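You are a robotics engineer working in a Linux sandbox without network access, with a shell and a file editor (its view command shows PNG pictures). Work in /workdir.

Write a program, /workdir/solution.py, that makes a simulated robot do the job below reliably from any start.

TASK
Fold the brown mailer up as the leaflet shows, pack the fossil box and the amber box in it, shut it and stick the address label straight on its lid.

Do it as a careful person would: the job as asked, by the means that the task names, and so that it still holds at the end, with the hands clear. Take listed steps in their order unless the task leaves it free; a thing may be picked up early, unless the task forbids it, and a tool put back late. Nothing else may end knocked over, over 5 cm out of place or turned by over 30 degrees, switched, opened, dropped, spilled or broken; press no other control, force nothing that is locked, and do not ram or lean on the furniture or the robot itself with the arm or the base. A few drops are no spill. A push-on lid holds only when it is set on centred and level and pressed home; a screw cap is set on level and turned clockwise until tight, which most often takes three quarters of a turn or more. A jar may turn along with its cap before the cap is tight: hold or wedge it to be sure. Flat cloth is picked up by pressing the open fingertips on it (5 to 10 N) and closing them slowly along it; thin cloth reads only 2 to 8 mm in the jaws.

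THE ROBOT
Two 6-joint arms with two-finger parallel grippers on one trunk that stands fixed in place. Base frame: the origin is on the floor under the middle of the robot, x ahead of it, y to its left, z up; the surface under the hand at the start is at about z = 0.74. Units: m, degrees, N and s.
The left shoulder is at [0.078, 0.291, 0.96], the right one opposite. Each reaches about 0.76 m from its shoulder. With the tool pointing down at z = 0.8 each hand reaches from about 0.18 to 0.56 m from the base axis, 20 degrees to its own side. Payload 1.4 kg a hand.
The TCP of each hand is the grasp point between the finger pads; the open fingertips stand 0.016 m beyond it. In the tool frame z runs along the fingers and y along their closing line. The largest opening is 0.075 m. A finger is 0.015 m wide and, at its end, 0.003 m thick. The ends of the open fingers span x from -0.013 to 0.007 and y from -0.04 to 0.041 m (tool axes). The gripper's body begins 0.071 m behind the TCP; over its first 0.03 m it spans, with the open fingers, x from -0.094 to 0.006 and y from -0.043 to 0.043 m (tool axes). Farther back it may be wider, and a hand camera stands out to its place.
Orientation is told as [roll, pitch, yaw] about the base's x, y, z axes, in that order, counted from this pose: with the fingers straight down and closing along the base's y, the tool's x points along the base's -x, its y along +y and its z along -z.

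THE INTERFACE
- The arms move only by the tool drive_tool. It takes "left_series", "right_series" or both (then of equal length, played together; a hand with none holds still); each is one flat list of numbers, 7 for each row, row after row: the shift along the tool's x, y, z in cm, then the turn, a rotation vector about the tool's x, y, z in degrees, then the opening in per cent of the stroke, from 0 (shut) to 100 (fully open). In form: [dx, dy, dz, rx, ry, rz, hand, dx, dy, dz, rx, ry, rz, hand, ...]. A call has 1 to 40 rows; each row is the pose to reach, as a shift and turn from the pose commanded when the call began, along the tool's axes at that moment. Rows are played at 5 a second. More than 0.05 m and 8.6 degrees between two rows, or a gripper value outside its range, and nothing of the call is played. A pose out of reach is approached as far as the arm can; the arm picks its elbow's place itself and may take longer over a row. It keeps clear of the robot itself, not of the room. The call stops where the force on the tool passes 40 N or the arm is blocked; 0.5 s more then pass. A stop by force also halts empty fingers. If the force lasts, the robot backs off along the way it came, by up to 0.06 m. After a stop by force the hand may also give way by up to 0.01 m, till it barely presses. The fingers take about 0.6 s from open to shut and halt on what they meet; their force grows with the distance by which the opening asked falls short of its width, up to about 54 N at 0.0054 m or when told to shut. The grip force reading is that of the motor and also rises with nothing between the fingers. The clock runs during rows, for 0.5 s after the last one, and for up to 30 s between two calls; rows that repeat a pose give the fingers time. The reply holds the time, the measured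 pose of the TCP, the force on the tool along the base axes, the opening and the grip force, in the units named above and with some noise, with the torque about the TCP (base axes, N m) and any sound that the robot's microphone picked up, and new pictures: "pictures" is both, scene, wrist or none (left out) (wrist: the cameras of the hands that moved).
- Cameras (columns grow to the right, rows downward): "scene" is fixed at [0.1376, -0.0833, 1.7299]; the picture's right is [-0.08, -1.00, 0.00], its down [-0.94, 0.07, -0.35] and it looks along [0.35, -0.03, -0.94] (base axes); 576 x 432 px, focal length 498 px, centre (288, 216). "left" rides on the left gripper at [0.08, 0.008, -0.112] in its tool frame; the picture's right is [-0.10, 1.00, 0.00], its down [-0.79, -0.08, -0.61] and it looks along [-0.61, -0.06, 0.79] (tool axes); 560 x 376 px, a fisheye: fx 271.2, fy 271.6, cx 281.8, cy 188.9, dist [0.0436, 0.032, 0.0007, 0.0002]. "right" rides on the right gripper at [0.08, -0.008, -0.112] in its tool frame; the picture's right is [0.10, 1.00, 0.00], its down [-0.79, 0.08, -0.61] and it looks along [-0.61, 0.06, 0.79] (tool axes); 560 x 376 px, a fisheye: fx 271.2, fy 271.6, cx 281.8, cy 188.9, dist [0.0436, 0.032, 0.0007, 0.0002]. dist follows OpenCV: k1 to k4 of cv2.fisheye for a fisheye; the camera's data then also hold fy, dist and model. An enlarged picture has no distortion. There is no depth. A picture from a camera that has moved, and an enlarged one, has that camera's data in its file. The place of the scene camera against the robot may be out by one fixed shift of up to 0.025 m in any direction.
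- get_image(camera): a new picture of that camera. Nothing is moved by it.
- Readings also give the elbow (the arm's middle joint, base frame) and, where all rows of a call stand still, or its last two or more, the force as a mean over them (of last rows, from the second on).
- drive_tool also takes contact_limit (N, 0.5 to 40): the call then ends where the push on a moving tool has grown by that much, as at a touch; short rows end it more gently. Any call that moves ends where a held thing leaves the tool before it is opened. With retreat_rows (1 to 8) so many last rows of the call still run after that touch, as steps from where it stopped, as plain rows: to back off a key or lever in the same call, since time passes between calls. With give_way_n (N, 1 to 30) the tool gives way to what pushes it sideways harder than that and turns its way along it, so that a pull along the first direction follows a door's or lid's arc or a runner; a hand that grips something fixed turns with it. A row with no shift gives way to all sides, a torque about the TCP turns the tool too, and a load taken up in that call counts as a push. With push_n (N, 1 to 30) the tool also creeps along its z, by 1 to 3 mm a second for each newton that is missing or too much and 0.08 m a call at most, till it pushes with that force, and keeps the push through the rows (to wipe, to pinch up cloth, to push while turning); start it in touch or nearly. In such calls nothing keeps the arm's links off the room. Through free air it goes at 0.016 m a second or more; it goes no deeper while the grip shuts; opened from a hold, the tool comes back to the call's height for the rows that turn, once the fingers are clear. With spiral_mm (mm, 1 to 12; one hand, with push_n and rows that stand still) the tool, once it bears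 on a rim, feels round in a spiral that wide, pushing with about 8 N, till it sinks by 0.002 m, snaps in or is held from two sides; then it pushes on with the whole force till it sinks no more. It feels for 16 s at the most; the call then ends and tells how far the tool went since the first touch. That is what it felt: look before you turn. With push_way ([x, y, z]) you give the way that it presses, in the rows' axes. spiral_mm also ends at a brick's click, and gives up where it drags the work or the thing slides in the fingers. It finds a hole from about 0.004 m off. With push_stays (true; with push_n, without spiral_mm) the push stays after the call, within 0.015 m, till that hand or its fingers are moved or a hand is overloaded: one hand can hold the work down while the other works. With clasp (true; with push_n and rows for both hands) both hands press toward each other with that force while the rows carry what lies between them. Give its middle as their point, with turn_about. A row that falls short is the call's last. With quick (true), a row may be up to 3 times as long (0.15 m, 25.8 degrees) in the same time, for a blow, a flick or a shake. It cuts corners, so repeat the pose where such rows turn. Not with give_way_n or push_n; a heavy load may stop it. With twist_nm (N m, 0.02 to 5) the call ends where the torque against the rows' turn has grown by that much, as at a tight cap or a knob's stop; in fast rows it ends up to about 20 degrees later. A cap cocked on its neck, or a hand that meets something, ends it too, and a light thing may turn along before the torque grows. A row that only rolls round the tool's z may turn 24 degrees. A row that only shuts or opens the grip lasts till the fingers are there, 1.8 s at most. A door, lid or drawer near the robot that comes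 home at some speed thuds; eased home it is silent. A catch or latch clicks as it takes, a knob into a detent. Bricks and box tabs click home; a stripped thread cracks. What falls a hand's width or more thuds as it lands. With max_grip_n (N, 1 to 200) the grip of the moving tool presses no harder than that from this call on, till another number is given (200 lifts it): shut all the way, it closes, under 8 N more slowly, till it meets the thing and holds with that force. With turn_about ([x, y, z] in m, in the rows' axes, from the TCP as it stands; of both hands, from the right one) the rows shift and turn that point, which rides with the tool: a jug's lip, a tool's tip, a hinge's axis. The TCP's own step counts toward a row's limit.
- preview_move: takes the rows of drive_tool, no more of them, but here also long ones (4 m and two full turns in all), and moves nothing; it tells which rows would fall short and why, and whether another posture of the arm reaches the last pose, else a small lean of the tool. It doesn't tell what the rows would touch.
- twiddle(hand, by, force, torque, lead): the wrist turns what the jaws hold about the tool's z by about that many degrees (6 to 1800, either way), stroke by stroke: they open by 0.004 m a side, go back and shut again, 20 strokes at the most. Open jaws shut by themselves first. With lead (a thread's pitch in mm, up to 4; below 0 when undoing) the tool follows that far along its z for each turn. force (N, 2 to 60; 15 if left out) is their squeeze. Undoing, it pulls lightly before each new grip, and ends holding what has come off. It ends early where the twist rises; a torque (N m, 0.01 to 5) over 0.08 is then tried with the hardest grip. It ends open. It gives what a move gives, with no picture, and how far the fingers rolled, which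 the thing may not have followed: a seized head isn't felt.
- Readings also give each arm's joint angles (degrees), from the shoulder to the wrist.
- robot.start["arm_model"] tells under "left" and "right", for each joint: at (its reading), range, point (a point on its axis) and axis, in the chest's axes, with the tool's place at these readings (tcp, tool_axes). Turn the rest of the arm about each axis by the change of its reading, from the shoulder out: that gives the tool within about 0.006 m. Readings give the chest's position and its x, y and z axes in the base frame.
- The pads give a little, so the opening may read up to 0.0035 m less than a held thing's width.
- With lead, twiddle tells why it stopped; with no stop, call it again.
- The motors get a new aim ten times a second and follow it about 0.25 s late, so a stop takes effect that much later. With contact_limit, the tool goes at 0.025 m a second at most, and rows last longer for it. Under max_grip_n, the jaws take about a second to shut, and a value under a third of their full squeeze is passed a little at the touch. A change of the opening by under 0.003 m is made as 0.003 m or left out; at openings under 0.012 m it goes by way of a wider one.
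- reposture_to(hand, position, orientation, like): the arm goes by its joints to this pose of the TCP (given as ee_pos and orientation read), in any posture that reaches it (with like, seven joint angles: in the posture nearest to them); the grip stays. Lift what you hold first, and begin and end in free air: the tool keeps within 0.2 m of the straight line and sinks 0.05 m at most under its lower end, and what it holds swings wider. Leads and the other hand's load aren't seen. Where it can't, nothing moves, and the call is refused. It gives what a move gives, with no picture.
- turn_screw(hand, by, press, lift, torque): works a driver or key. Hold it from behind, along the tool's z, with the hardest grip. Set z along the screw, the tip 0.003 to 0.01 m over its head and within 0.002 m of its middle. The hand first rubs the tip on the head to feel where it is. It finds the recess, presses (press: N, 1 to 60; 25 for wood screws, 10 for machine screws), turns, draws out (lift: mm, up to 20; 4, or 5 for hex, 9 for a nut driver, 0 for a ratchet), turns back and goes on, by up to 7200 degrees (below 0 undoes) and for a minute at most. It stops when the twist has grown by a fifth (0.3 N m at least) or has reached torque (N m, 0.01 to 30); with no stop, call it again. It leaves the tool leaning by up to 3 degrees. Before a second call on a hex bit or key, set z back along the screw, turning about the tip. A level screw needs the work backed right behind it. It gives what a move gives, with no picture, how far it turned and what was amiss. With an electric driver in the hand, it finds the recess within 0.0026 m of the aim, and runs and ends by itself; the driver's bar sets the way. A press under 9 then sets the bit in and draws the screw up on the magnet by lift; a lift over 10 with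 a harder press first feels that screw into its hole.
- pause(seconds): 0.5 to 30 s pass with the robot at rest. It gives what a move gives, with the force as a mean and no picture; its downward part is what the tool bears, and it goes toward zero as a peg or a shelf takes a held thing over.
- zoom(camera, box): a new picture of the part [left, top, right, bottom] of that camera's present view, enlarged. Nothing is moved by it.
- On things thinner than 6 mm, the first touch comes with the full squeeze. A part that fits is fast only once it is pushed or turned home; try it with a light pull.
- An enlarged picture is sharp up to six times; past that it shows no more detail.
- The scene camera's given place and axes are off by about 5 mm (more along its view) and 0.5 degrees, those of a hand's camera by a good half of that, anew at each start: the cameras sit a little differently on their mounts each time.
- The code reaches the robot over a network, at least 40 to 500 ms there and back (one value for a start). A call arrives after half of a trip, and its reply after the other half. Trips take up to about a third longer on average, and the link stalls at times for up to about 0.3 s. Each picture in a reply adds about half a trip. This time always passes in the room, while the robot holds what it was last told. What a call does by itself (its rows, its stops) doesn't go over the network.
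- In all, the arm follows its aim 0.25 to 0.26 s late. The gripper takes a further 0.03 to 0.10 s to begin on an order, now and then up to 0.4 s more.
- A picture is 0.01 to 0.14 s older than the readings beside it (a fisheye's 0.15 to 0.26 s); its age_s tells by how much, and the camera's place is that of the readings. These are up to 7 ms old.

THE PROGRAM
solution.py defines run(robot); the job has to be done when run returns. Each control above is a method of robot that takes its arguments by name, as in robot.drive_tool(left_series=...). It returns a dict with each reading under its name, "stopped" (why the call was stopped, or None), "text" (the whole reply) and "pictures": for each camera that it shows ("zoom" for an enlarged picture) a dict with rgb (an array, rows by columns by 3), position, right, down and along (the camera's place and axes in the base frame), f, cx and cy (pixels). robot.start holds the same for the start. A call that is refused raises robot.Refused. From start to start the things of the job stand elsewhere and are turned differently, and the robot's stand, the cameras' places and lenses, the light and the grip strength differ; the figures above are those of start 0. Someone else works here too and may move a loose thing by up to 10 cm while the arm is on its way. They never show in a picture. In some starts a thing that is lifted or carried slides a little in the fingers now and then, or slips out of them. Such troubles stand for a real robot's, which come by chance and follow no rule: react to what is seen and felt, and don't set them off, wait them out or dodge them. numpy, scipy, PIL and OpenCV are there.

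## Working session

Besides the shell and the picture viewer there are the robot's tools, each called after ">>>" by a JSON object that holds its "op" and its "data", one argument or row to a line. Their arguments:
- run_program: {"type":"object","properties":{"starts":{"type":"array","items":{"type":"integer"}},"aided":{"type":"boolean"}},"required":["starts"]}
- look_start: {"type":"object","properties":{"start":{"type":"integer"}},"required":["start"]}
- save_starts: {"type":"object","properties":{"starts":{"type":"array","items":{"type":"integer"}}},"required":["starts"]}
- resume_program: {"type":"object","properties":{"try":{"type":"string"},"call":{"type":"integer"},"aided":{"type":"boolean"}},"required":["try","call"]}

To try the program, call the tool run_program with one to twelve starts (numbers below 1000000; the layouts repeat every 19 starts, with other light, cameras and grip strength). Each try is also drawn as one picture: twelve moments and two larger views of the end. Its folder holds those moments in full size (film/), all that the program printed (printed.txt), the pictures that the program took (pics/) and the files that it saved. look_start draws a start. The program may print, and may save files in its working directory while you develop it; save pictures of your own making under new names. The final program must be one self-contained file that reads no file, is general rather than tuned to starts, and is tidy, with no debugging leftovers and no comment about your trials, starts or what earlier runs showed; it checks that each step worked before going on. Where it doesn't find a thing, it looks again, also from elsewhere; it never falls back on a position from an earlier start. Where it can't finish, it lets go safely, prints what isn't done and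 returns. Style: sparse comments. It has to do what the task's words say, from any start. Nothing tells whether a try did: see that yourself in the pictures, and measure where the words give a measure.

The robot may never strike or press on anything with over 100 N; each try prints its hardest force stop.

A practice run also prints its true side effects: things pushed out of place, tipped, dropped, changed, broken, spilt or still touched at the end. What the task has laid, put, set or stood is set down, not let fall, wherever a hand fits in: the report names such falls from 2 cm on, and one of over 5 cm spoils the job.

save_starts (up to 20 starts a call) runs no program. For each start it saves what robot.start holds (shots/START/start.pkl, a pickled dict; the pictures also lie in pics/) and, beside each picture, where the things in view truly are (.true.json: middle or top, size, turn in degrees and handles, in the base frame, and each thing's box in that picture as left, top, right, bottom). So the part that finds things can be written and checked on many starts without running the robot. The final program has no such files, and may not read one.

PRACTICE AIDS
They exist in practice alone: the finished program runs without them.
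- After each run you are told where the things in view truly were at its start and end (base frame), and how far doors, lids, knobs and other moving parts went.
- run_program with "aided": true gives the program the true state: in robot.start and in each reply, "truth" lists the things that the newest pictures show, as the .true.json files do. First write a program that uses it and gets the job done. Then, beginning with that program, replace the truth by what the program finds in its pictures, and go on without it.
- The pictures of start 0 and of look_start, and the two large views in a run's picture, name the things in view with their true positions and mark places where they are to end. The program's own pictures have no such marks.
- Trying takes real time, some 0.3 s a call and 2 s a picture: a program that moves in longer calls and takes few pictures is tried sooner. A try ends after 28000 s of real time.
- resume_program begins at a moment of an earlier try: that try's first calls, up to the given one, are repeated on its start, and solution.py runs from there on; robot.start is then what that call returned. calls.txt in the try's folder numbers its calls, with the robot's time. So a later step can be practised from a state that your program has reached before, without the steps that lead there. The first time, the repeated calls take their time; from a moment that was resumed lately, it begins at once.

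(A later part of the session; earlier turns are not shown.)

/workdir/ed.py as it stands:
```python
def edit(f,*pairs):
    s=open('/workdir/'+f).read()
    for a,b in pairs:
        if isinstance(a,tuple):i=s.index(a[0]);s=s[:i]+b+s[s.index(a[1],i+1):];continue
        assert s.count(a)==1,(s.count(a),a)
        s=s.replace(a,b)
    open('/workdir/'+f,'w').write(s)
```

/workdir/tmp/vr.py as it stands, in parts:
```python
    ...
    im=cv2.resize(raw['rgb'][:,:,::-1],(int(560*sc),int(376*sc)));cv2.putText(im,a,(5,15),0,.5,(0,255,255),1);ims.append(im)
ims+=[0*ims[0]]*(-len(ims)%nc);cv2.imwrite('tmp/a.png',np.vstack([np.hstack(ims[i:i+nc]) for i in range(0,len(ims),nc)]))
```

>>> {"op": "run_program", "data": {
  "starts": [1000,1001,1002,1003,1004,1005,1006,1007,1008,1009,1010,1011],
  "aided": false
}}

```text
start 1000: the program ran to its end; ended at 1412 s after 499 calls; force stops 0; side effects: none; picture: runs/102_start1000/film.png
truly, at the start (base frame, m): brown mailer middle [0.475, -0.048, 0.741], turned -95.0 degrees; fossil box middle [0.562, 0.297, 0.753], turned -102.0 degrees; brown mailer inside top [0.479, -0.049, 0.743], turned -95.0 degrees; amber box middle [0.468, 0.318, 0.753], turned -102.0 degrees; address label middle [0.549, -0.262, 0.815], turned -97.0 degrees; brown mailer right inner wall middle [0.46, -0.228, 0.741], turned to 0.0 degrees (shut 90.0, open 0.0); label feeder middle [0.594, -0.268, 0.777], turned -97.0 degrees; brown mailer right wall top middle [0.463, -0.196, 0.741], turned to 0.0 degrees (shut 90.0, open 0.0); yellow t-shirt middle [0.706, -0.525, 0.785], its own corners (two of the hem, then the upper outer ends) [[0.704, -0.588, 0.747], [0.701, -0.536, 0.746], [0.802, -0.469, 0.746], [0.623,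 -0.574, 0.746]], the middle of its top edge [0.73, -0.472, 0.761], 16% lying open; swap tray middle [0.515, 0.307, 0.746], turned -102.0 degrees; washing trug middle [0.71, -0.527, 0.775], turned -90.0 degrees; brown mailer right front ear middle [0.384, -0.147, 0.741], turned to -0.0 degrees (shut 90.0, open 0.0); brown mailer right outer wall middle [0.465, -0.163, 0.741], turned to -0.0 degrees (shut 90.0, open 0.0)
truly, at the end (base frame, m): brown mailer middle [0.392, 0.015, 0.741], turned -61.0 degrees; address label middle [0.411, 0.0, 0.8], turned -61.0 degrees
truly, parts that move: brown mailer right inner wall turns from 90 (shut) to 0 (open) degrees: 0 at the start, -3.5 to 112.7 on the way, 97.1 at the end; brown mailer right wall top turns from 90 (shut) to 0 (open) degrees: 0 at the start, -0.2 to 99.2 on the way, 83 at the end; brown mailer right front ear turns from 90 (shut) to 0 (open) degrees: -0 at the start, -0 to 141.6 on the way, 89.5 at the end; brown mailer right outer wall turns from 90 (shut) to 0 (open) degrees: -0 at the start, -0 to 90.4 on the way, 89.6 at the end; brown mailer left front ear turns from 90 (shut) to 0 (open) degrees: -0 at the start, -2.5 to 146.9 on the way, 89.5 at the end; brown mailer left outer wall turns from 90 (shut) to 0 (open) degrees: -0 at the start, -0 to 90.5 on the way, 89.6 at the end; brown mailer left wall top turns from 90 (shut) to 0 (open) degrees: 0 at the start, 0 to 98.7 on the way, 81.6 at the end; brown mailer left inner wall turns from 90 (shut) to 0 (open) degrees: 0 at the start, -2.7 to 113.1 on the way, 97.6 at the end
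The mailer is folded, packed, shut and labelled.

start 1001: the program ran to its end; ended at 1556 s after 503 calls; force stops 0; side effects: none; picture: runs/102_start1001/film.png
truly, at the start (base frame, m): brown mailer middle [0.353, 0.064, 0.741], turned -125.0 degrees; fossil box middle [0.448, 0.352, 0.753], turned -109.0 degrees; brown mailer inside top [0.357, 0.062, 0.743], turned -125.0 degrees; amber box middle [0.357, 0.382, 0.753], turned -109.0 degrees; address label middle [0.393, -0.28, 0.815], turned -77.0 degrees; brown mailer right outer wall middle [0.287, -0.031, 0.741], turned to -0.0 degrees (shut 90.0, open 0.0); brown mailer right wall top middle [0.269, -0.058, 0.741], turned to 0.0 degrees (shut 90.0, open 0.0); swap tray middle [0.403, 0.367, 0.746], turned -109.0 degrees; brown mailer right inner wall middle [0.25, -0.084, 0.741], turned to 0.0 degrees (shut 90.0, open 0.0); brown mailer right front ear middle [0.225, 0.024, 0.741], turned to -0.0 degrees (shut 90.0, open 0.0); brown mailer right back ear middle [0.36, -0.07, 0.741], turned to 0.0 degrees (shut 90.0, open 0.0); brown mailer front wall middle [0.285, 0.112, 0.741], turned to 0.0 degrees (shut 90.0, open 0.0); brown mailer left front ear middle [0.346, 0.198, 0.741], turned to -0.0 degrees (shut 90.0, open 0.0); brown mailer left inner wall middle [0.456, 0.213, 0.741], turned to 0.0 degrees (shut 90.0, open 0.0); brown mailer back wall middle [0.422, 0.017, 0.741], turned to -0.0 degrees (shut 90.0, open 0.0); brown mailer left wall top middle [0.438, 0.186, 0.741], turned to 0.0 degrees (shut 90.0, open 0.0)
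truly, at the end (base frame, m): brown mailer middle [0.411, 0.041, 0.741], turned -62.0 degrees; address label middle [0.422, 0.029, 0.8], turned -62.0 degrees; swap tray middle [0.403, 0.367, 0.746], turned -109.0 degrees; label feeder middle [0.438, -0.27, 0.777], turned -77.0 degrees
truly, parts that move: brown mailer right outer wall turns from 90 (shut) to 0 (open) degrees: -0 at the start, -0 to 90.5 on the way, 89.6 at the end; brown mailer right wall top turns from 90 (shut) to 0 (open) degrees: 0 at the start, 0 to 98.7 on the way, 81 at the end; brown mailer right inner wall turns from 90 (shut) to 0 (open) degrees: 0 at the start, -3 to 113.1 on the way, 98.2 at the end; brown mailer right front ear turns from 90 (shut) to 0 (open) degrees: -0 at the start, -1.9 to 154.5 on the way, 89.5 at the end; brown mailer right back ear turns from 90 (shut) to 0 (open) degrees: 0 at the start, -23.1 to 152.8 on the way, 89.5 at the end; brown mailer front wall turns from 90 (shut) to 0 (open) degrees: 0 at the start, 0 to 95.1 on the way, 89.4 at the end; brown mailer left front ear turns from 90 (shut) to 0 (open) degrees: -0 at the start, -0 to 148.3 on the way, 89.5 at the end; brown mailer left inner wall turns from 90 (shut) to 0 (open) degrees: 0 at the start, -2 to 111.3 on the way, 98 at the end
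The mailer is folded, packed, shut and labelled.

start 1002: the program ran to its end; ended at 1421 s after 513 calls; force stops 0; side effects: none; picture: runs/102_start1002/film.png
truly, at the start (base frame, m): brown mailer middle [0.35, -0.08, 0.741], turned -81.0 degrees; fossil box middle [0.437, 0.269, 0.753], turned -97.0 degrees; brown mailer inside top [0.354, -0.08, 0.743], turned -81.0 degrees; amber box middle [0.341, 0.281, 0.753], turned -97.0 degrees; address label middle [0.481, -0.313, 0.815], turned -114.0 degrees; brown mailer front wall middle [0.268, -0.093, 0.741], turned to 0.0 degrees (shut 90.0, open 0.0); brown mailer left inner wall middle [0.321, 0.098, 0.741], turned to 0.0 degrees (shut 90.0, open 0.0); brown mailer left wall top middle [0.327, 0.066, 0.741], turned to 0.0 degrees (shut 90.0, open 0.0); brown mailer right front ear middle [0.286, -0.198, 0.741], turned to -0.0 degrees (shut 90.0, open 0.0); brown mailer right outer wall middle [0.368, -0.194, 0.741], turned to -0.0 degrees (shut 90.0, open 0.0); brown mailer left outer wall middle [0.332, 0.034, 0.741], turned to -0.0 degrees (shut 90.0, open 0.0); brown mailer back wall middle [0.433, -0.067, 0.741], turned to -0.0 degrees (shut 90.0, open 0.0); brown mailer left front ear middle [0.252, 0.012, 0.741], turned to -0.0 degrees (shut 90.0, open 0.0); brown mailer right wall top middle [0.373, -0.227, 0.741], turned to 0.0 degrees (shut 90.0, open 0.0); brown mailer left back ear middle [0.414, 0.038, 0.741], turned to 0.0 degrees (shut 90.0, open 0.0); brown mailer right back ear middle [0.448, -0.172, 0.741], turned to 0.0 degrees (shut 90.0, open 0.0)
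truly, at the end (base frame, m): brown mailer middle [0.401, 0.007, 0.741], turned -62.0 degrees; address label middle [0.418, -0.006, 0.8], turned -62.0 degrees; swap tray middle [0.389, 0.275, 0.746], turned -97.0 degrees
truly, parts that move: brown mailer front wall turns from 90 (shut) to 0 (open) degrees: 0 at the start, 0 to 97.8 on the way, 89.4 at the end; brown mailer left inner wall turns from 90 (shut) to 0 (open) degrees: 0 at the start, -2.6 to 111.2 on the way, 98.2 at the end; brown mailer left wall top turns from 90 (shut) to 0 (open) degrees: 0 at the start, 0 to 98.6 on the way, 81 at the end; brown mailer right front ear turns from 90 (shut) to 0 (open) degrees: -0 at the start, -0 to 148 on the way, 89.5 at the end; brown mailer right outer wall turns from 90 (shut) to 0 (open) degrees: -0 at the start, -0 to 90.5 on the way, 89.5 at the end; brown mailer left outer wall turns from 90 (shut) to 0 (open) degrees: -0 at the start, -0 to 90.6 on the way, 89.6 at the end; brown mailer back wall turns from 90 (shut) to 0 (open) degrees: -0 at the start, -0 to 145.7 on the way, 91 at the end; brown mailer left front ear turns from 90 (shut) to 0 (open) degrees: -0 at the start, -2.2 to 148.7 on the way, 89.5 at the end
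The mailer is folded, packed, shut and labelled.

start 1003: the program ran to its end; ended at 1453 s after 494 calls; force stops 0; side effects: none; picture: runs/102_start1003/film.png
truly, at the start (base frame, m): brown mailer middle [0.359, -0.015, 0.741], turned -81.0 degrees; fossil box middle [0.484, 0.263, 0.753], turned -87.0 degrees; brown mailer inside top [0.363, -0.015, 0.743], turned -81.0 degrees; amber box middle [0.388, 0.258, 0.753], turned -87.0 degrees; address label middle [0.444, -0.408, 0.815], turned -64.0 degrees; brown mailer left inner wall middle [0.33, 0.163, 0.741], turned to 0.0 degrees (shut 90.0, open 0.0); brown mailer right wall top middle [0.383, -0.162, 0.741], turned to 0.0 degrees (shut 90.0, open 0.0); brown mailer right inner wall middle [0.388, -0.194, 0.741], turned to 0.0 degrees (shut 90.0, open 0.0); brown mailer right outer wall middle [0.378, -0.129, 0.741], turned to -0.0 degrees (shut 90.0, open 0.0); brown mailer left wall top middle [0.335, 0.131, 0.741], turned to 0.0 degrees (shut 90.0, open 0.0); brown mailer right front ear middle [0.295, -0.133, 0.741], turned to -0.0 degrees (shut 90.0, open 0.0); brown mailer left outer wall middle [0.341, 0.099, 0.741], turned to -0.0 degrees (shut 90.0, open 0.0); swap tray middle [0.436, 0.26, 0.746], turned -87.0 degrees; brown mailer left back ear middle [0.423, 0.103, 0.741], turned to 0.0 degrees (shut 90.0, open 0.0); brown mailer right back ear middle [0.457, -0.107, 0.741], turned to 0.0 degrees (shut 90.0, open 0.0); brown mailer left front ear middle [0.261, 0.076, 0.741], turned to -0.0 degrees (shut 90.0, open 0.0)
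truly, at the end (base frame, m): brown mailer middle [0.407, 0.024, 0.741], turned -60.0 degrees; address label middle [0.418, 0.015, 0.8], turned -59.0 degrees; label feeder middle [0.485, -0.388, 0.777], turned -64.0 degrees; swap tray middle [0.436, 0.26, 0.746], turned -87.0 degrees
truly, parts that move: brown mailer left inner wall turns from 90 (shut) to 0 (open) degrees: 0 at the start, -3.2 to 112.2 on the way, 97.5 at the end; brown mailer right wall top turns from 90 (shut) to 0 (open) degrees: 0 at the start, -0.1 to 98.9 on the way, 83.3 at the end; brown mailer right inner wall turns from 90 (shut) to 0 (open) degrees: 0 at the start, -3.5 to 113.3 on the way, 96.9 at the end; brown mailer right outer wall turns from 90 (shut) to 0 (open) degrees: -0 at the start, -0 to 90.5 on the way, 89.6 at the end; brown mailer left wall top turns from 90 (shut) to 0 (open) degrees: 0 at the start, 0 to 98.8 on the way, 81.8 at the end; brown mailer right front ear turns from 90 (shut) to 0 (open) degrees: -0 at the start, -0 to 148.5 on the way, 89.5 at the end; brown mailer left outer wall turns from 90 (shut) to 0 (open) degrees: -0 at the start, -0 to 90.4 on the way, 89.6 at the end; brown mailer left back ear turns from 90 (shut) to 0 (open) degrees: 0 at the start, -22.7 to 152.5 on the way, 89.5 at the end
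The mailer is folded, packed, shut and labelled.

start 1004: the program ran to its end; ended at 1395 s after 487 calls; force stops 0; side effects: none; picture: runs/102_start1004/film.png
truly, at the start (base frame, m): brown mailer middle [0.285, -0.122, 0.741], turned -100.0 degrees; fossil box middle [0.41, 0.236, 0.753], turned 73.0 degrees; brown mailer inside top [0.289, -0.122, 0.743], turned -100.0 degrees; amber box middle [0.502, 0.208, 0.753], turned 73.0 degrees; address label middle [0.399, -0.413, 0.815], turned -62.0 degrees; brown mailer back wall middle [0.367, -0.136, 0.741], turned to -0.0 degrees (shut 90.0, open 0.0); brown mailer right back ear middle [0.347, -0.241, 0.741], turned to 0.0 degrees (shut 90.0, open 0.0); brown mailer lid middle [0.448, -0.15, 0.741], turned to -0.0 degrees (shut 90.0, open 0.0); brown mailer right outer wall middle [0.265, -0.236, 0.741], turned to -0.0 degrees (shut 90.0, open 0.0); brown mailer right lid wing middle [0.432, -0.245, 0.741], turned to 0.0 degrees (shut 90.0, open 0.0); brown mailer left wall top middle [0.311, 0.024, 0.741], turned to 0.0 degrees (shut 90.0, open 0.0); brown mailer left inner wall middle [0.316, 0.056, 0.741], turned to 0.0 degrees (shut 90.0, open 0.0); brown mailer left front ear middle [0.223, -0.003, 0.741], turned to -0.0 degrees (shut 90.0, open 0.0); brown mailer left outer wall middle [0.305, -0.008, 0.741], turned to -0.0 degrees (shut 90.0, open 0.0); brown mailer right wall top middle [0.259, -0.268, 0.741], turned to 0.0 degrees (shut 90.0, open 0.0); brown mailer left back ear middle [0.384, -0.031, 0.741], turned to 0.0 degrees (shut 90.0, open 0.0)
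truly, at the end (base frame, m): brown mailer middle [0.382, -0.021, 0.741], turned -60.0 degrees; address label middle [0.397, -0.035, 0.8], turned -60.0 degrees; label feeder middle [0.44, -0.391, 0.777], turned -62.0 degrees
truly, parts that move: brown mailer back wall turns from 90 (shut) to 0 (open) degrees: -0 at the start, -0 to 146.2 on the way, 91 at the end; brown mailer right back ear turns from 90 (shut) to 0 (open) degrees: 0 at the start, -23.4 to 149.7 on the way, 89.5 at the end; brown mailer lid turns from 90 (shut) to 0 (open) degrees: -0 at the start, -7.3 to 91.5 on the way, 91.5 at the end; brown mailer right outer wall turns from 90 (shut) to 0 (open) degrees: -0 at the start, -0 to 90.4 on the way, 89.6 at the end; brown mailer right lid wing turns from 90 (shut) to 0 (open) degrees: 0 at the start, -2.5 to 156.4 on the way, 93.6 at the end; brown mailer left wall top turns from 90 (shut) to 0 (open) degrees: 0 at the start, 0 to 99.1 on the way, 82.3 at the end; brown mailer left inner wall turns from 90 (shut) to 0 (open) degrees: 0 at the start, -4.7 to 112.5 on the way, 96.9 at the end; brown mailer left front ear turns from 90 (shut) to 0 (open) degrees: -0 at the start, -2.9 to 148.5 on the way, 89.5 at the end
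The mailer is folded, packed, shut and labelled.

start 1005: the program ran to its end; ended at 1398 s after 510 calls; force stops 0; side effects: none; picture: runs/102_start1005/film.png
truly, at the start (base frame, m): brown mailer middle [0.281, 0.047, 0.741], turned -60.0 degrees; fossil box middle [0.377, 0.338, 0.753], turned 96.0 degrees; brown mailer inside top [0.284, 0.049, 0.743], turned -60.0 degrees; amber box middle [0.473, 0.348, 0.753], turned 96.0 degrees; address label middle [0.411, -0.274, 0.815], turned -76.0 degrees; brown mailer left lid wing middle [0.376, 0.214, 0.741], turned to 0.0 degrees (shut 90.0, open 0.0); brown mailer right front ear middle [0.263, -0.086, 0.741], turned to -0.0 degrees (shut 90.0, open 0.0); brown mailer left back ear middle [0.299, 0.18, 0.741], turned to 0.0 degrees (shut 90.0, open 0.0); brown mailer right outer wall middle [0.339, -0.053, 0.741], turned to -0.0 degrees (shut 90.0, open 0.0); swap tray middle [0.425, 0.343, 0.746], turned 96.0 degrees; brown mailer front wall middle [0.209, 0.005, 0.741], turned to 0.0 degrees (shut 90.0, open 0.0); brown mailer right wall top middle [0.355, -0.081, 0.741], turned to 0.0 degrees (shut 90.0, open 0.0); brown mailer right inner wall middle [0.371, -0.109, 0.741], turned to 0.0 degrees (shut 90.0, open 0.0); brown mailer left inner wall middle [0.19, 0.203, 0.741], turned to 0.0 degrees (shut 90.0, open 0.0); brown mailer left wall top middle [0.206, 0.176, 0.741], turned to 0.0 degrees (shut 90.0, open 0.0); brown mailer left outer wall middle [0.223, 0.147, 0.741], turned to -0.0 degrees (shut 90.0, open 0.0)
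truly, at the end (base frame, m): brown mailer middle [0.418, 0.052, 0.741], turned -61.0 degrees; address label middle [0.434, 0.039, 0.8], turned -60.0 degrees; swap tray middle [0.425, 0.343, 0.746], turned 96.0 degrees; yellow t-shirt middle [0.556, -0.525, 0.785], its own corners (two of the hem, then the upper outer ends) [[0.554, -0.588, 0.747], [0.551, -0.536, 0.746], [0.652, -0.469, 0.746], [0.473, -0.574, 0.746]], the middle of its top edge [0.58, -0.472, 0.761], 16% lying open; washing trug middle [0.56, -0.527, 0.775], turned -90.0 degrees; label feeder middle [0.455, -0.263, 0.777], turned -76.0 degrees
truly, parts that move: brown mailer left lid wing turns from 90 (shut) to 0 (open) degrees: 0 at the start, -4.2 to 155.8 on the way, 93.2 at the end; brown mailer right front ear turns from 90 (shut) to 0 (open) degrees: -0 at the start, -3.6 to 148.5 on the way, 89.5 at the end; brown mailer left back ear turns from 90 (shut) to 0 (open) degrees: 0 at the start, -23.7 to 166.5 on the way, 89.5 at the end; brown mailer right outer wall turns from 90 (shut) to 0 (open) degrees: -0 at the start, -0 to 90.4 on the way, 89.6 at the end; brown mailer front wall turns from 90 (shut) to 0 (open) degrees: 0 at the start, 0 to 93.5 on the way, 89.3 at the end; brown mailer right wall top turns from 90 (shut) to 0 (open) degrees: 0 at the start, 0 to 99 on the way, 81.4 at the end; brown mailer right inner wall turns from 90 (shut) to 0 (open) degrees: 0 at the start, -2.9 to 113.1 on the way, 97.9 at the end; brown mailer left inner wall turns from 90 (shut) to 0 (open) degrees: 0 at the start, -4 to 113 on the way, 98.6 at the end
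The mailer is folded, packed, shut and labelled.

start 1006: the program ran to its end; ended at 1508 s after 482 calls; force stops 0; side effects: none; picture: runs/102_start1006/film.png
truly, at the start (base frame, m): brown mailer middle [0.463, -0.018, 0.741], turned -79.0 degrees; fossil box middle [0.625, 0.304, 0.753], turned -72.0 degrees; brown mailer inside top [0.467, -0.017, 0.743], turned -79.0 degrees; amber box middle [0.534, 0.275, 0.753], turned -72.0 degrees; address label middle [0.51, -0.305, 0.815], turned -104.0 degrees; brown mailer front wall middle [0.381, -0.034, 0.741], turned to 0.0 degrees (shut 90.0, open 0.0); brown mailer right front ear middle [0.402, -0.138, 0.741], turned to -0.0 degrees (shut 90.0, open 0.0); brown mailer left front ear middle [0.362, 0.071, 0.741], turned to -0.0 degrees (shut 90.0, open 0.0); brown mailer right outer wall middle [0.484, -0.132, 0.741], turned to -0.0 degrees (shut 90.0, open 0.0); brown mailer right wall top middle [0.49, -0.164, 0.741], turned to 0.0 degrees (shut 90.0, open 0.0); brown mailer right inner wall middle [0.497, -0.196, 0.741], turned to 0.0 degrees (shut 90.0, open 0.0); brown mailer left outer wall middle [0.441, 0.095, 0.741], turned to -0.0 degrees (shut 90.0, open 0.0); brown mailer left wall top middle [0.435, 0.128, 0.741], turned to 0.0 degrees (shut 90.0, open 0.0); brown mailer back wall middle [0.545, -0.002, 0.741], turned to -0.0 degrees (shut 90.0, open 0.0); brown mailer left inner wall middle [0.429, 0.159, 0.741], turned to 0.0 degrees (shut 90.0, open 0.0); brown mailer right back ear middle [0.563, -0.107, 0.741], turned to 0.0 degrees (shut 90.0, open 0.0)
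truly, at the end (base frame, m): brown mailer middle [0.412, 0.037, 0.741], turned -59.0 degrees; address label middle [0.427, 0.028, 0.8], turned -59.0 degrees
truly, parts that move: brown mailer front wall turns from 90 (shut) to 0 (open) degrees: 0 at the start, 0 to 97.1 on the way, 89.4 at the end; brown mailer right front ear turns from 90 (shut) to 0 (open) degrees: -0 at the start, -0 to 155 on the way, 89.5 at the end; brown mailer left front ear turns from 90 (shut) to 0 (open) degrees: -0 at the start, -1.4 to 147.2 on the way, 89.5 at the end; brown mailer right outer wall turns from 90 (shut) to 0 (open) degrees: -0 at the start, -0 to 90.5 on the way, 89.6 at the end; brown mailer right wall top turns from 90 (shut) to 0 (open) degrees: 0 at the start, -0.2 to 99.2 on the way, 81.2 at the end; brown mailer right inner wall turns from 90 (shut) to 0 (open) degrees: 0 at the start, -3.5 to 111.9 on the way, 98 at the end; brown mailer left outer wall turns from 90 (shut) to 0 (open) degrees: -0 at the start, -0 to 90.5 on the way, 89.6 at the end; brown mailer left wall top turns from 90 (shut) to 0 (open) degrees: 0 at the start, 0 to 98.4 on the way, 80.9 at the end
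The mailer is folded, packed, shut and labelled.

start 1007: the program ran to its end; ended at 1530 s after 499 calls; force stops 0; side effects: none; picture: runs/102_start1007/film.png
truly, at the start (base frame, m): brown mailer middle [0.432, -0.033, 0.741], turned -110.0 degrees; fossil box middle [0.532, 0.252, 0.753], turned -103.0 degrees; brown mailer inside top [0.436, -0.034, 0.743], turned -110.0 degrees; amber box middle [0.438, 0.273, 0.753], turned -103.0 degrees; address label middle [0.471, -0.367, 0.815], turned -55.0 degrees; brown mailer right front ear middle [0.319, -0.105, 0.741], turned to -0.0 degrees (shut 90.0, open 0.0); brown mailer right wall top middle [0.383, -0.172, 0.741], turned to 0.0 degrees (shut 90.0, open 0.0); brown mailer right outer wall middle [0.394, -0.141, 0.741], turned to -0.0 degrees (shut 90.0, open 0.0); brown mailer right inner wall middle [0.372, -0.203, 0.741], turned to 0.0 degrees (shut 90.0, open 0.0); brown mailer left front ear middle [0.39, 0.095, 0.741], turned to -0.0 degrees (shut 90.0, open 0.0); brown mailer front wall middle [0.354, -0.005, 0.741], turned to 0.0 degrees (shut 90.0, open 0.0); swap tray middle [0.485, 0.262, 0.746], turned -103.0 degrees; brown mailer left inner wall middle [0.493, 0.138, 0.741], turned to 0.0 degrees (shut 90.0, open 0.0); brown mailer left wall top middle [0.482, 0.107, 0.741], turned to 0.0 degrees (shut 90.0, open 0.0); brown mailer right back ear middle [0.474, -0.16, 0.741], turned to 0.0 degrees (shut 90.0, open 0.0); brown mailer left outer wall middle [0.471, 0.076, 0.741], turned to -0.0 degrees (shut 90.0, open 0.0)
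truly, at the end (base frame, m): brown mailer middle [0.389, -0.011, 0.741], turned -61.0 degrees; address label middle [0.406, -0.021, 0.8], turned -61.0 degrees; label feeder middle [0.508, -0.341, 0.777], turned -55.0 degrees
truly, parts that move: brown mailer right front ear turns from 90 (shut) to 0 (open) degrees: -0 at the start, -0 to 144.3 on the way, 89.5 at the end; brown mailer right wall top turns from 90 (shut) to 0 (open) degrees: 0 at the start, -0.2 to 99.2 on the way, 81.5 at the end; brown mailer right outer wall turns from 90 (shut) to 0 (open) degrees: -0 at the start, -0 to 90.4 on the way, 89.6 at the end; brown mailer right inner wall turns from 90 (shut) to 0 (open) degrees: 0 at the start, -3.9 to 111.3 on the way, 97.7 at the end; brown mailer left front ear turns from 90 (shut) to 0 (open) degrees: -0 at the start, -2.1 to 150.2 on the way, 89.5 at the end; brown mailer front wall turns from 90 (shut) to 0 (open) degrees: 0 at the start, 0 to 95.8 on the way, 89.4 at the end; brown mailer left inner wall turns from 90 (shut) to 0 (open) degrees: 0 at the start, -3.1 to 112.4 on the way, 98.2 at the end; brown mailer left wall top turns from 90 (shut) to 0 (open) degrees: 0 at the start, 0 to 98.6 on the way, 81.1 at the end
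The mailer is folded, packed, shut and labelled.

start 1008: the program ran to its end; ended at 1355 s after 474 calls; force stops 0; side effects: none; picture: runs/102_start1008/film.png
truly, at the start (base frame, m): brown mailer middle [0.402, 0.004, 0.741], turned -125.0 degrees; fossil box middle [0.434, 0.348, 0.753], turned 109.0 degrees; brown mailer inside top [0.405, 0.002, 0.743], turned -125.0 degrees; amber box middle [0.525, 0.379, 0.753], turned 109.0 degrees; address label middle [0.468, -0.306, 0.815], turned -56.0 degrees; brown mailer right front ear middle [0.274, -0.035, 0.741], turned to -0.0 degrees (shut 90.0, open 0.0); brown mailer right wall top middle [0.317, -0.117, 0.741], turned to 0.0 degrees (shut 90.0, open 0.0); brown mailer right outer wall middle [0.336, -0.09, 0.741], turned to -0.0 degrees (shut 90.0, open 0.0); brown mailer right inner wall middle [0.298, -0.143, 0.741], turned to 0.0 degrees (shut 90.0, open 0.0); brown mailer front wall middle [0.334, 0.052, 0.741], turned to 0.0 degrees (shut 90.0, open 0.0); brown mailer right back ear middle [0.408, -0.13, 0.741], turned to 0.0 degrees (shut 90.0, open 0.0); brown mailer back wall middle [0.47, -0.044, 0.741], turned to -0.0 degrees (shut 90.0, open 0.0); brown mailer right lid wing middle [0.482, -0.17, 0.741], turned to 0.0 degrees (shut 90.0, open 0.0); brown mailer left front ear middle [0.396, 0.139, 0.741], turned to -0.0 degrees (shut 90.0, open 0.0); brown mailer left outer wall middle [0.469, 0.099, 0.741], turned to -0.0 degrees (shut 90.0, open 0.0); swap tray middle [0.48, 0.363, 0.746], turned 109.0 degrees
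truly, at the end (base frame, m): brown mailer middle [0.411, 0.016, 0.741], turned -62.0 degrees; address label middle [0.424, 0.006, 0.8], turned -62.0 degrees; swap tray middle [0.48, 0.363, 0.746], turned 109.0 degrees
truly, parts that move: brown mailer right front ear turns from 90 (shut) to 0 (open) degrees: -0 at the start, -1.7 to 154.2 on the way, 89.5 at the end; brown mailer right wall top turns from 90 (shut) to 0 (open) degrees: 0 at the start, 0 to 98.4 on the way, 82.5 at the end; brown mailer right outer wall turns from 90 (shut) to 0 (open) degrees: -0 at the start, -0 to 90.5 on the way, 89.6 at the end; brown mailer right inner wall turns from 90 (shut) to 0 (open) degrees: 0 at the start, -3.2 to 112.3 on the way, 96.9 at the end; brown mailer front wall turns from 90 (shut) to 0 (open) degrees: 0 at the start, 0 to 95.1 on the way, 89.4 at the end; brown mailer right back ear turns from 90 (shut) to 0 (open) degrees: 0 at the start, -24.8 to 153.3 on the way, 89.5 at the end; brown mailer back wall turns from 90 (shut) to 0 (open) degrees: -0 at the start, -0 to 146.7 on the way, 91 at the end; brown mailer right lid wing turns from 90 (shut) to 0 (open) degrees: 0 at the start, 0 to 159.4 on the way, 95.5 at the end
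The mailer is folded, packed, shut and labelled.

start 1009: the program ran to its end; ended at 1429 s after 496 calls; force stops 0; side effects: none; picture: runs/102_start1009/film.png
truly, at the start (base frame, m): brown mailer middle [0.372, 0.057, 0.741], turned -115.0 degrees; fossil box middle [0.441, 0.336, 0.753], turned -99.0 degrees; brown mailer inside top [0.376, 0.055, 0.743], turned -115.0 degrees; amber box middle [0.346, 0.351, 0.753], turned -99.0 degrees; address label middle [0.432, -0.24, 0.815], turned -81.0 degrees; brown mailer right wall top middle [0.31, -0.078, 0.741], turned to 0.0 degrees (shut 90.0, open 0.0); brown mailer right front ear middle [0.253, -0.005, 0.741], turned to -0.0 degrees (shut 90.0, open 0.0); brown mailer right inner wall middle [0.296, -0.107, 0.741], turned to 0.0 degrees (shut 90.0, open 0.0); brown mailer right outer wall middle [0.324, -0.048, 0.741], turned to -0.0 degrees (shut 90.0, open 0.0); brown mailer left front ear middle [0.342, 0.187, 0.741], turned to -0.0 degrees (shut 90.0, open 0.0); brown mailer right back ear middle [0.402, -0.074, 0.741], turned to 0.0 degrees (shut 90.0, open 0.0); swap tray middle [0.394, 0.343, 0.746], turned -99.0 degrees; brown mailer front wall middle [0.297, 0.092, 0.741], turned to 0.0 degrees (shut 90.0, open 0.0); brown mailer left wall top middle [0.435, 0.191, 0.741], turned to 0.0 degrees (shut 90.0, open 0.0); brown mailer left inner wall middle [0.448, 0.22, 0.741], turned to 0.0 degrees (shut 90.0, open 0.0); brown mailer left outer wall middle [0.421, 0.161, 0.741], turned to -0.0 degrees (shut 90.0, open 0.0)
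truly, at the end (base frame, m): brown mailer middle [0.414, 0.076, 0.741], turned -61.0 degrees; address label middle [0.429, 0.062, 0.8], turned -61.0 degrees; swap tray middle [0.394, 0.343, 0.746], turned -99.0 degrees
truly, parts that move: brown mailer right wall top turns from 90 (shut) to 0 (open) degrees: 0 at the start, -0.1 to 99 on the way, 81.6 at the end; brown mailer right front ear turns from 90 (shut) to 0 (open) degrees: -0 at the start, -0 to 143.1 on the way, 89.5 at the end; brown mailer right inner wall turns from 90 (shut) to 0 (open) degrees: 0 at the start, -3.2 to 112.8 on the way, 97.6 at the end; brown mailer right outer wall turns from 90 (shut) to 0 (open) degrees: -0 at the start, -0 to 90.5 on the way, 89.6 at the end; brown mailer left front ear turns from 90 (shut) to 0 (open) degrees: -0 at the start, -2.4 to 155.5 on the way, 89.5 at the end; brown mailer right back ear turns from 90 (shut) to 0 (open) degrees: 0 at the start, -23.1 to 162.2 on the way, 89.5 at the end; brown mailer front wall turns from 90 (shut) to 0 (open) degrees: 0 at the start, 0 to 96.3 on the way, 89.4 at the end; brown mailer left wall top turns from 90 (shut) to 0 (open) degrees: 0 at the start, 0 to 98.7 on the way, 81.3 at the end
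The mailer is folded, packed, shut and labelled.

start 1010: the program ran to its end; ended at 1430 s after 463 calls; force stops 0; side effects: none; picture: runs/102_start1010/film.png
truly, at the start (base frame, m): brown mailer middle [0.395, -0.011, 0.741], turned -62.0 degrees; fossil box middle [0.474, 0.287, 0.753], turned 103.0 degrees; brown mailer inside top [0.399, -0.009, 0.743], turned -62.0 degrees; amber box middle [0.568, 0.308, 0.753], turned 103.0 degrees; address label middle [0.524, -0.32, 0.815], turned -125.0 degrees; brown mailer left inner wall middle [0.311, 0.149, 0.741], turned to 0.0 degrees (shut 90.0, open 0.0); brown mailer left wall top middle [0.326, 0.12, 0.741], turned to 0.0 degrees (shut 90.0, open 0.0); brown mailer left outer wall middle [0.341, 0.091, 0.741], turned to -0.0 degrees (shut 90.0, open 0.0); brown mailer right front ear middle [0.372, -0.143, 0.741], turned to -0.0 degrees (shut 90.0, open 0.0); brown mailer front wall middle [0.322, -0.05, 0.741], turned to 0.0 degrees (shut 90.0, open 0.0); brown mailer left front ear middle [0.273, 0.044, 0.741], turned to -0.0 degrees (shut 90.0, open 0.0); brown mailer left back ear middle [0.418, 0.121, 0.741], turned to 0.0 degrees (shut 90.0, open 0.0); brown mailer right outer wall middle [0.449, -0.113, 0.741], turned to -0.0 degrees (shut 90.0, open 0.0); brown mailer right wall top middle [0.464, -0.142, 0.741], turned to 0.0 degrees (shut 90.0, open 0.0); brown mailer right inner wall middle [0.48, -0.171, 0.741], turned to 0.0 degrees (shut 90.0, open 0.0); brown mailer left lid wing middle [0.497, 0.151, 0.741], turned to 0.0 degrees (shut 90.0, open 0.0)
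truly, at the end (base frame, m): brown mailer middle [0.408, 0.041, 0.741], turned -60.0 degrees; address label middle [0.425, 0.031, 0.8], turned -60.0 degrees
truly, parts that move: brown mailer left inner wall turns from 90 (shut) to 0 (open) degrees: 0 at the start, -3.6 to 112.3 on the way, 97.7 at the end; brown mailer left wall top turns from 90 (shut) to 0 (open) degrees: 0 at the start, 0 to 99.2 on the way, 81.5 at the end; brown mailer left outer wall turns from 90 (shut) to 0 (open) degrees: -0 at the start, -0 to 90.4 on the way, 89.6 at the end; brown mailer right front ear turns from 90 (shut) to 0 (open) degrees: -0 at the start, -0 to 149.5 on the way, 89.5 at the end; brown mailer front wall turns from 90 (shut) to 0 (open) degrees: 0 at the start, 0 to 95 on the way, 89.4 at the end; brown mailer left front ear turns from 90 (shut) to 0 (open) degrees: -0 at the start, -1.6 to 147.4 on the way, 89.5 at the end; brown mailer left back ear turns from 90 (shut) to 0 (open) degrees: 0 at the start, -21.7 to 151.1 on the way, 89.5 at the end; brown mailer right outer wall turns from 90 (shut) to 0 (open) degrees: -0 at the start, -0 to 90.5 on the way, 89.6 at the end
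The mailer is folded, packed, shut and labelled.

start 1011: the program ran to its end; ended at 1576 s after 530 calls; force stops 0; side effects: none; picture: runs/102_start1011/film.png
truly, at the start (base frame, m): brown mailer middle [0.25, 0.08, 0.741], turned -114.0 degrees; fossil box middle [0.328, 0.365, 0.753], turned 96.0 degrees; brown mailer inside top [0.254, 0.078, 0.743], turned -114.0 degrees; amber box middle [0.423, 0.376, 0.753], turned 96.0 degrees; address label middle [0.345, -0.302, 0.815], turned -98.0 degrees; brown mailer right back ear middle [0.281, -0.051, 0.741], turned to 0.0 degrees (shut 90.0, open 0.0); brown mailer right outer wall middle [0.203, -0.026, 0.741], turned to -0.0 degrees (shut 90.0, open 0.0); brown mailer right wall top middle [0.189, -0.056, 0.741], turned to 0.0 degrees (shut 90.0, open 0.0); brown mailer right lid wing middle [0.362, -0.076, 0.741], turned to 0.0 degrees (shut 90.0, open 0.0); brown mailer back wall middle [0.326, 0.045, 0.741], turned to -0.0 degrees (shut 90.0, open 0.0); brown mailer right inner wall middle [0.176, -0.085, 0.741], turned to 0.0 degrees (shut 90.0, open 0.0); brown mailer lid middle [0.401, 0.012, 0.741], turned to -0.0 degrees (shut 90.0, open 0.0); brown mailer right front ear middle [0.132, 0.017, 0.741], turned to -0.0 degrees (shut 90.0, open 0.0); brown mailer front wall middle [0.174, 0.114, 0.741], turned to 0.0 degrees (shut 90.0, open 0.0); brown mailer left inner wall middle [0.324, 0.244, 0.741], turned to 0.0 degrees (shut 90.0, open 0.0); brown mailer tuck flap middle [0.472, -0.02, 0.741], turned to -0.0 degrees (shut 90.0, open 0.0)
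truly, at the end (base frame, m): brown mailer middle [0.407, 0.02, 0.741], turned -60.0 degrees; address label middle [0.418, 0.008, 0.8], turned -60.0 degrees; swap tray middle [0.375, 0.37, 0.746], turned 96.0 degrees; label feeder middle [0.39, -0.308, 0.777], turned -98.0 degrees; yellow t-shirt middle [0.556, -0.475, 0.785], its own corners (two of the hem, then the upper outer ends) [[0.554, -0.538, 0.747], [0.551, -0.486, 0.746], [0.652, -0.419, 0.746], [0.473, -0.524, 0.746]], the middle of its top edge [0.58, -0.422, 0.761], 16% lying open; washing trug middle [0.56, -0.477, 0.775], turned -90.0 degrees
truly, parts that move: brown mailer right back ear turns from 90 (shut) to 0 (open) degrees: 0 at the start, -24.8 to 153.1 on the way, 89.5 at the end; brown mailer right outer wall turns from 90 (shut) to 0 (open) degrees: -0 at the start, -0 to 90.4 on the way, 89.6 at the end; brown mailer right wall top turns from 90 (shut) to 0 (open) degrees: 0 at the start, 0 to 99.2 on the way, 80.9 at the end; brown mailer right lid wing turns from 90 (shut) to 0 (open) degrees: 0 at the start, -0.1 to 156.8 on the way, 93.8 at the end; brown mailer back wall turns from 90 (shut) to 0 (open) degrees: -0 at the start, -0 to 146.7 on the way, 91 at the end; brown mailer right inner wall turns from 90 (shut) to 0 (open) degrees: 0 at the start, -3.6 to 112 on the way, 98.4 at the end; brown mailer lid turns from 90 (shut) to 0 (open) degrees: -0 at the start, -7.3 to 91.5 on the way, 91.5 at the end; brown mailer right front ear turns from 90 (shut) to 0 (open) degrees: -0 at the start, -2.5 to 149.5 on the way, 89.5 at the end
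packing the fossil box: the fossil box is not where it was
The mailer is folded, packed, shut and labelled.
```

```bash
cd /workdir; ls runs/102_start1000 runs/102_start1000/film; ls runs/102_start1000/pics | tail -4; grep -n "max_grip_n" runs/102_start1000/calls.txt | tail -8 | cut -c1-60,200-330; tail -5 runs/102_start1000/calls.txt | cut -c1-160; du -sh runs
```

```text
runs/102_start1000:
calls.txt
film
film.png
pics
printed.txt
solution.py

runs/102_start1000/film:
00_0s.png
01_25s.png
02_74s.png
03_115s.png
04_173s.png
05_256s.png
06_425s.png
07_633s.png
08_909s.png
09_1055s.png
10_1255s.png
11_1412s.png
535_scene.json
535_scene.png
537_left.json
537_left.png
495 1400.0 s drive_tool
496 1401.4 s drive_tool
497 1403.2 s drive_tool
498 1404.7 s drive_tool
499 1412.0 s drive_tool
11G	runs
```

```bash
cd /workdir && cat > tmp/chk.py <<'E'
# chk.py RUN: per try, the last hand picture with both boxes, and the last enlarged scene picture
import glob,sys,cv2,numpy as np
tiles=[]
for d in sorted(glob.glob(f'runs/{sys.argv[1]}_*')):
    best=None;top=0;L=sorted(glob.glob(d+'/pics/*_left.png')+glob.glob(d+'/pics/*_right.png'),key=lambda f:int(f.split('/')[-1].split('_')[0]))
    seen=[]
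    for f in L[len(L)//2:]:
        im=cv2.imread(f);h=cv2.cvtColor(im,cv2.COLOR_BGR2HSV).astype(int);blue=(abs(h[...,0]-112)<12)&(h[...,1]>130)&(h[...,2]>25);orange=(abs(h[...,0]-10)<5)&(h[...,1]>205)&(h[...,2]>45)
        seen.append((min(blue.sum(),orange.sum()),f,blue|orange))
    good=[s for s in seen if s[0]>200] or [max(seen,key=lambda s:s[0])];_,f,m=good[-1];im=cv2.imread(f);y,x=np.median(np.argwhere(m),0).astype(int);x=np.clip(x,130,430);y=np.clip(y,110,266)
    a=cv2.resize(im[y-110:y+110,x-130:x+130],(213,180));a=(255*(a/255)**.7).astype('u1')
    z=sorted(glob.glob(d+'/pics/*_zoom.png'),key=lambda f:int(f.split('/')[-1].split('_')[0]))[-1];z=cv2.imread(z);H,W=z.shape[:2];b=cv2.resize(z[H//6:H*5//6,W//5:W*4//5],(213,180),interpolation=cv2.INTER_AREA)
    t=np.hstack([a,b]);cv2.putText(t,d.split('start')[1]+' #'+f.split('/')[-1][:3],(3,14),0,.5,(0,255,255),1);tiles.append(t)
tiles+=[0*tiles[0]]*(-len(tiles)%3);cv2.imwrite('tmp/a.png',np.vstack([np.hstack(tiles[i:i+3]) for i in range(0,len(tiles),3)]))
E
python3 tmp/chk.py 102
```

```text
(no output)
```

View /workdir/tmp/a.png

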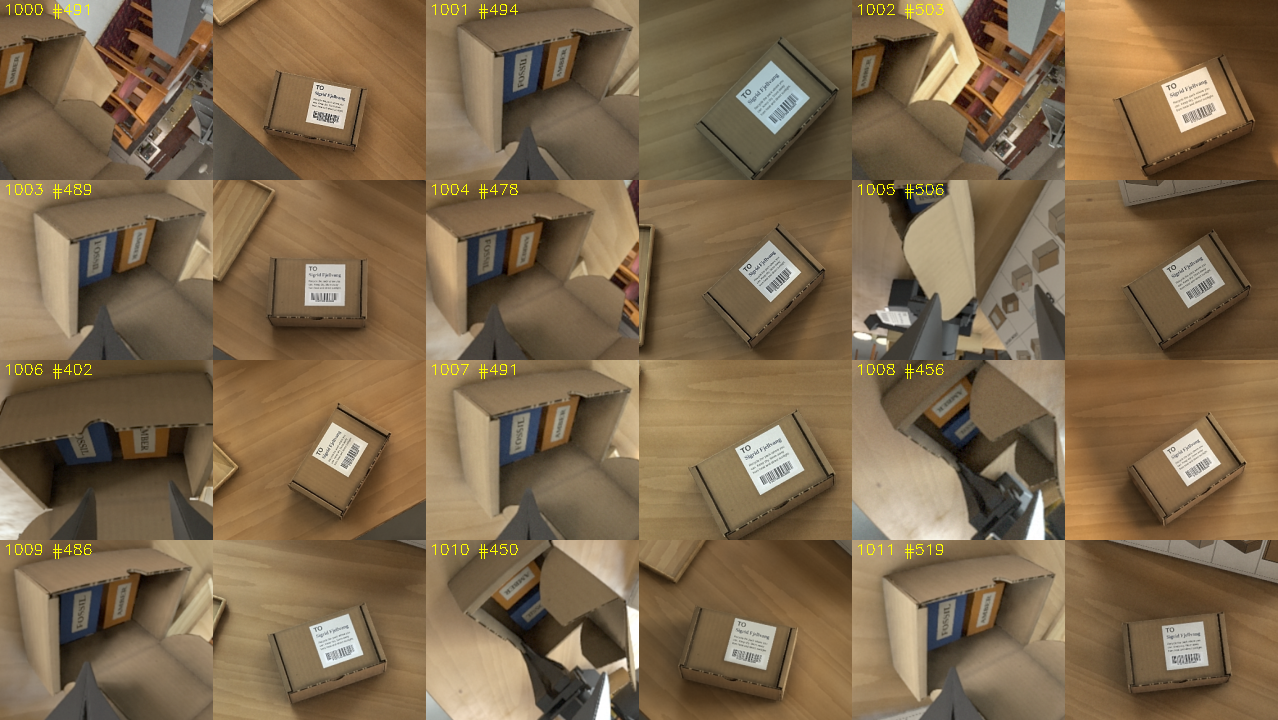

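```bash
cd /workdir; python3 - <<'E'
from ed import edit
edit('tmp/chk.py',("seen.append((min(blue.sum(),orange.sum()),f,blue|orange))","orange&=cv2.dilate(blue.astype('u1'),np.ones((41,41)))>0;blue&=cv2.dilate(orange.astype('u1'),np.ones((41,41)))>0;seen.append((min(blue.sum(),orange.sum()),f,blue|orange))"),
("good=[s for s in seen if s[0]>200] or [max(seen,key=lambda s:s[0])];_,f,m=good[-1]","_,f,m=max(seen[-22:-7],key=lambda s:s[0])"),
("for d in sorted(glob.glob(f'runs/{sys.argv[1]}_*')):","for d in sorted(d for a in sys.argv[1:] for d in glob.glob(f'runs/{a}*')):"))
E
python3 tmp/chk.py 102_start1000 102_start1002 102_start1005; cmp solution.py runs/102_start1000/solution.py && echo same
```

```text
same
```

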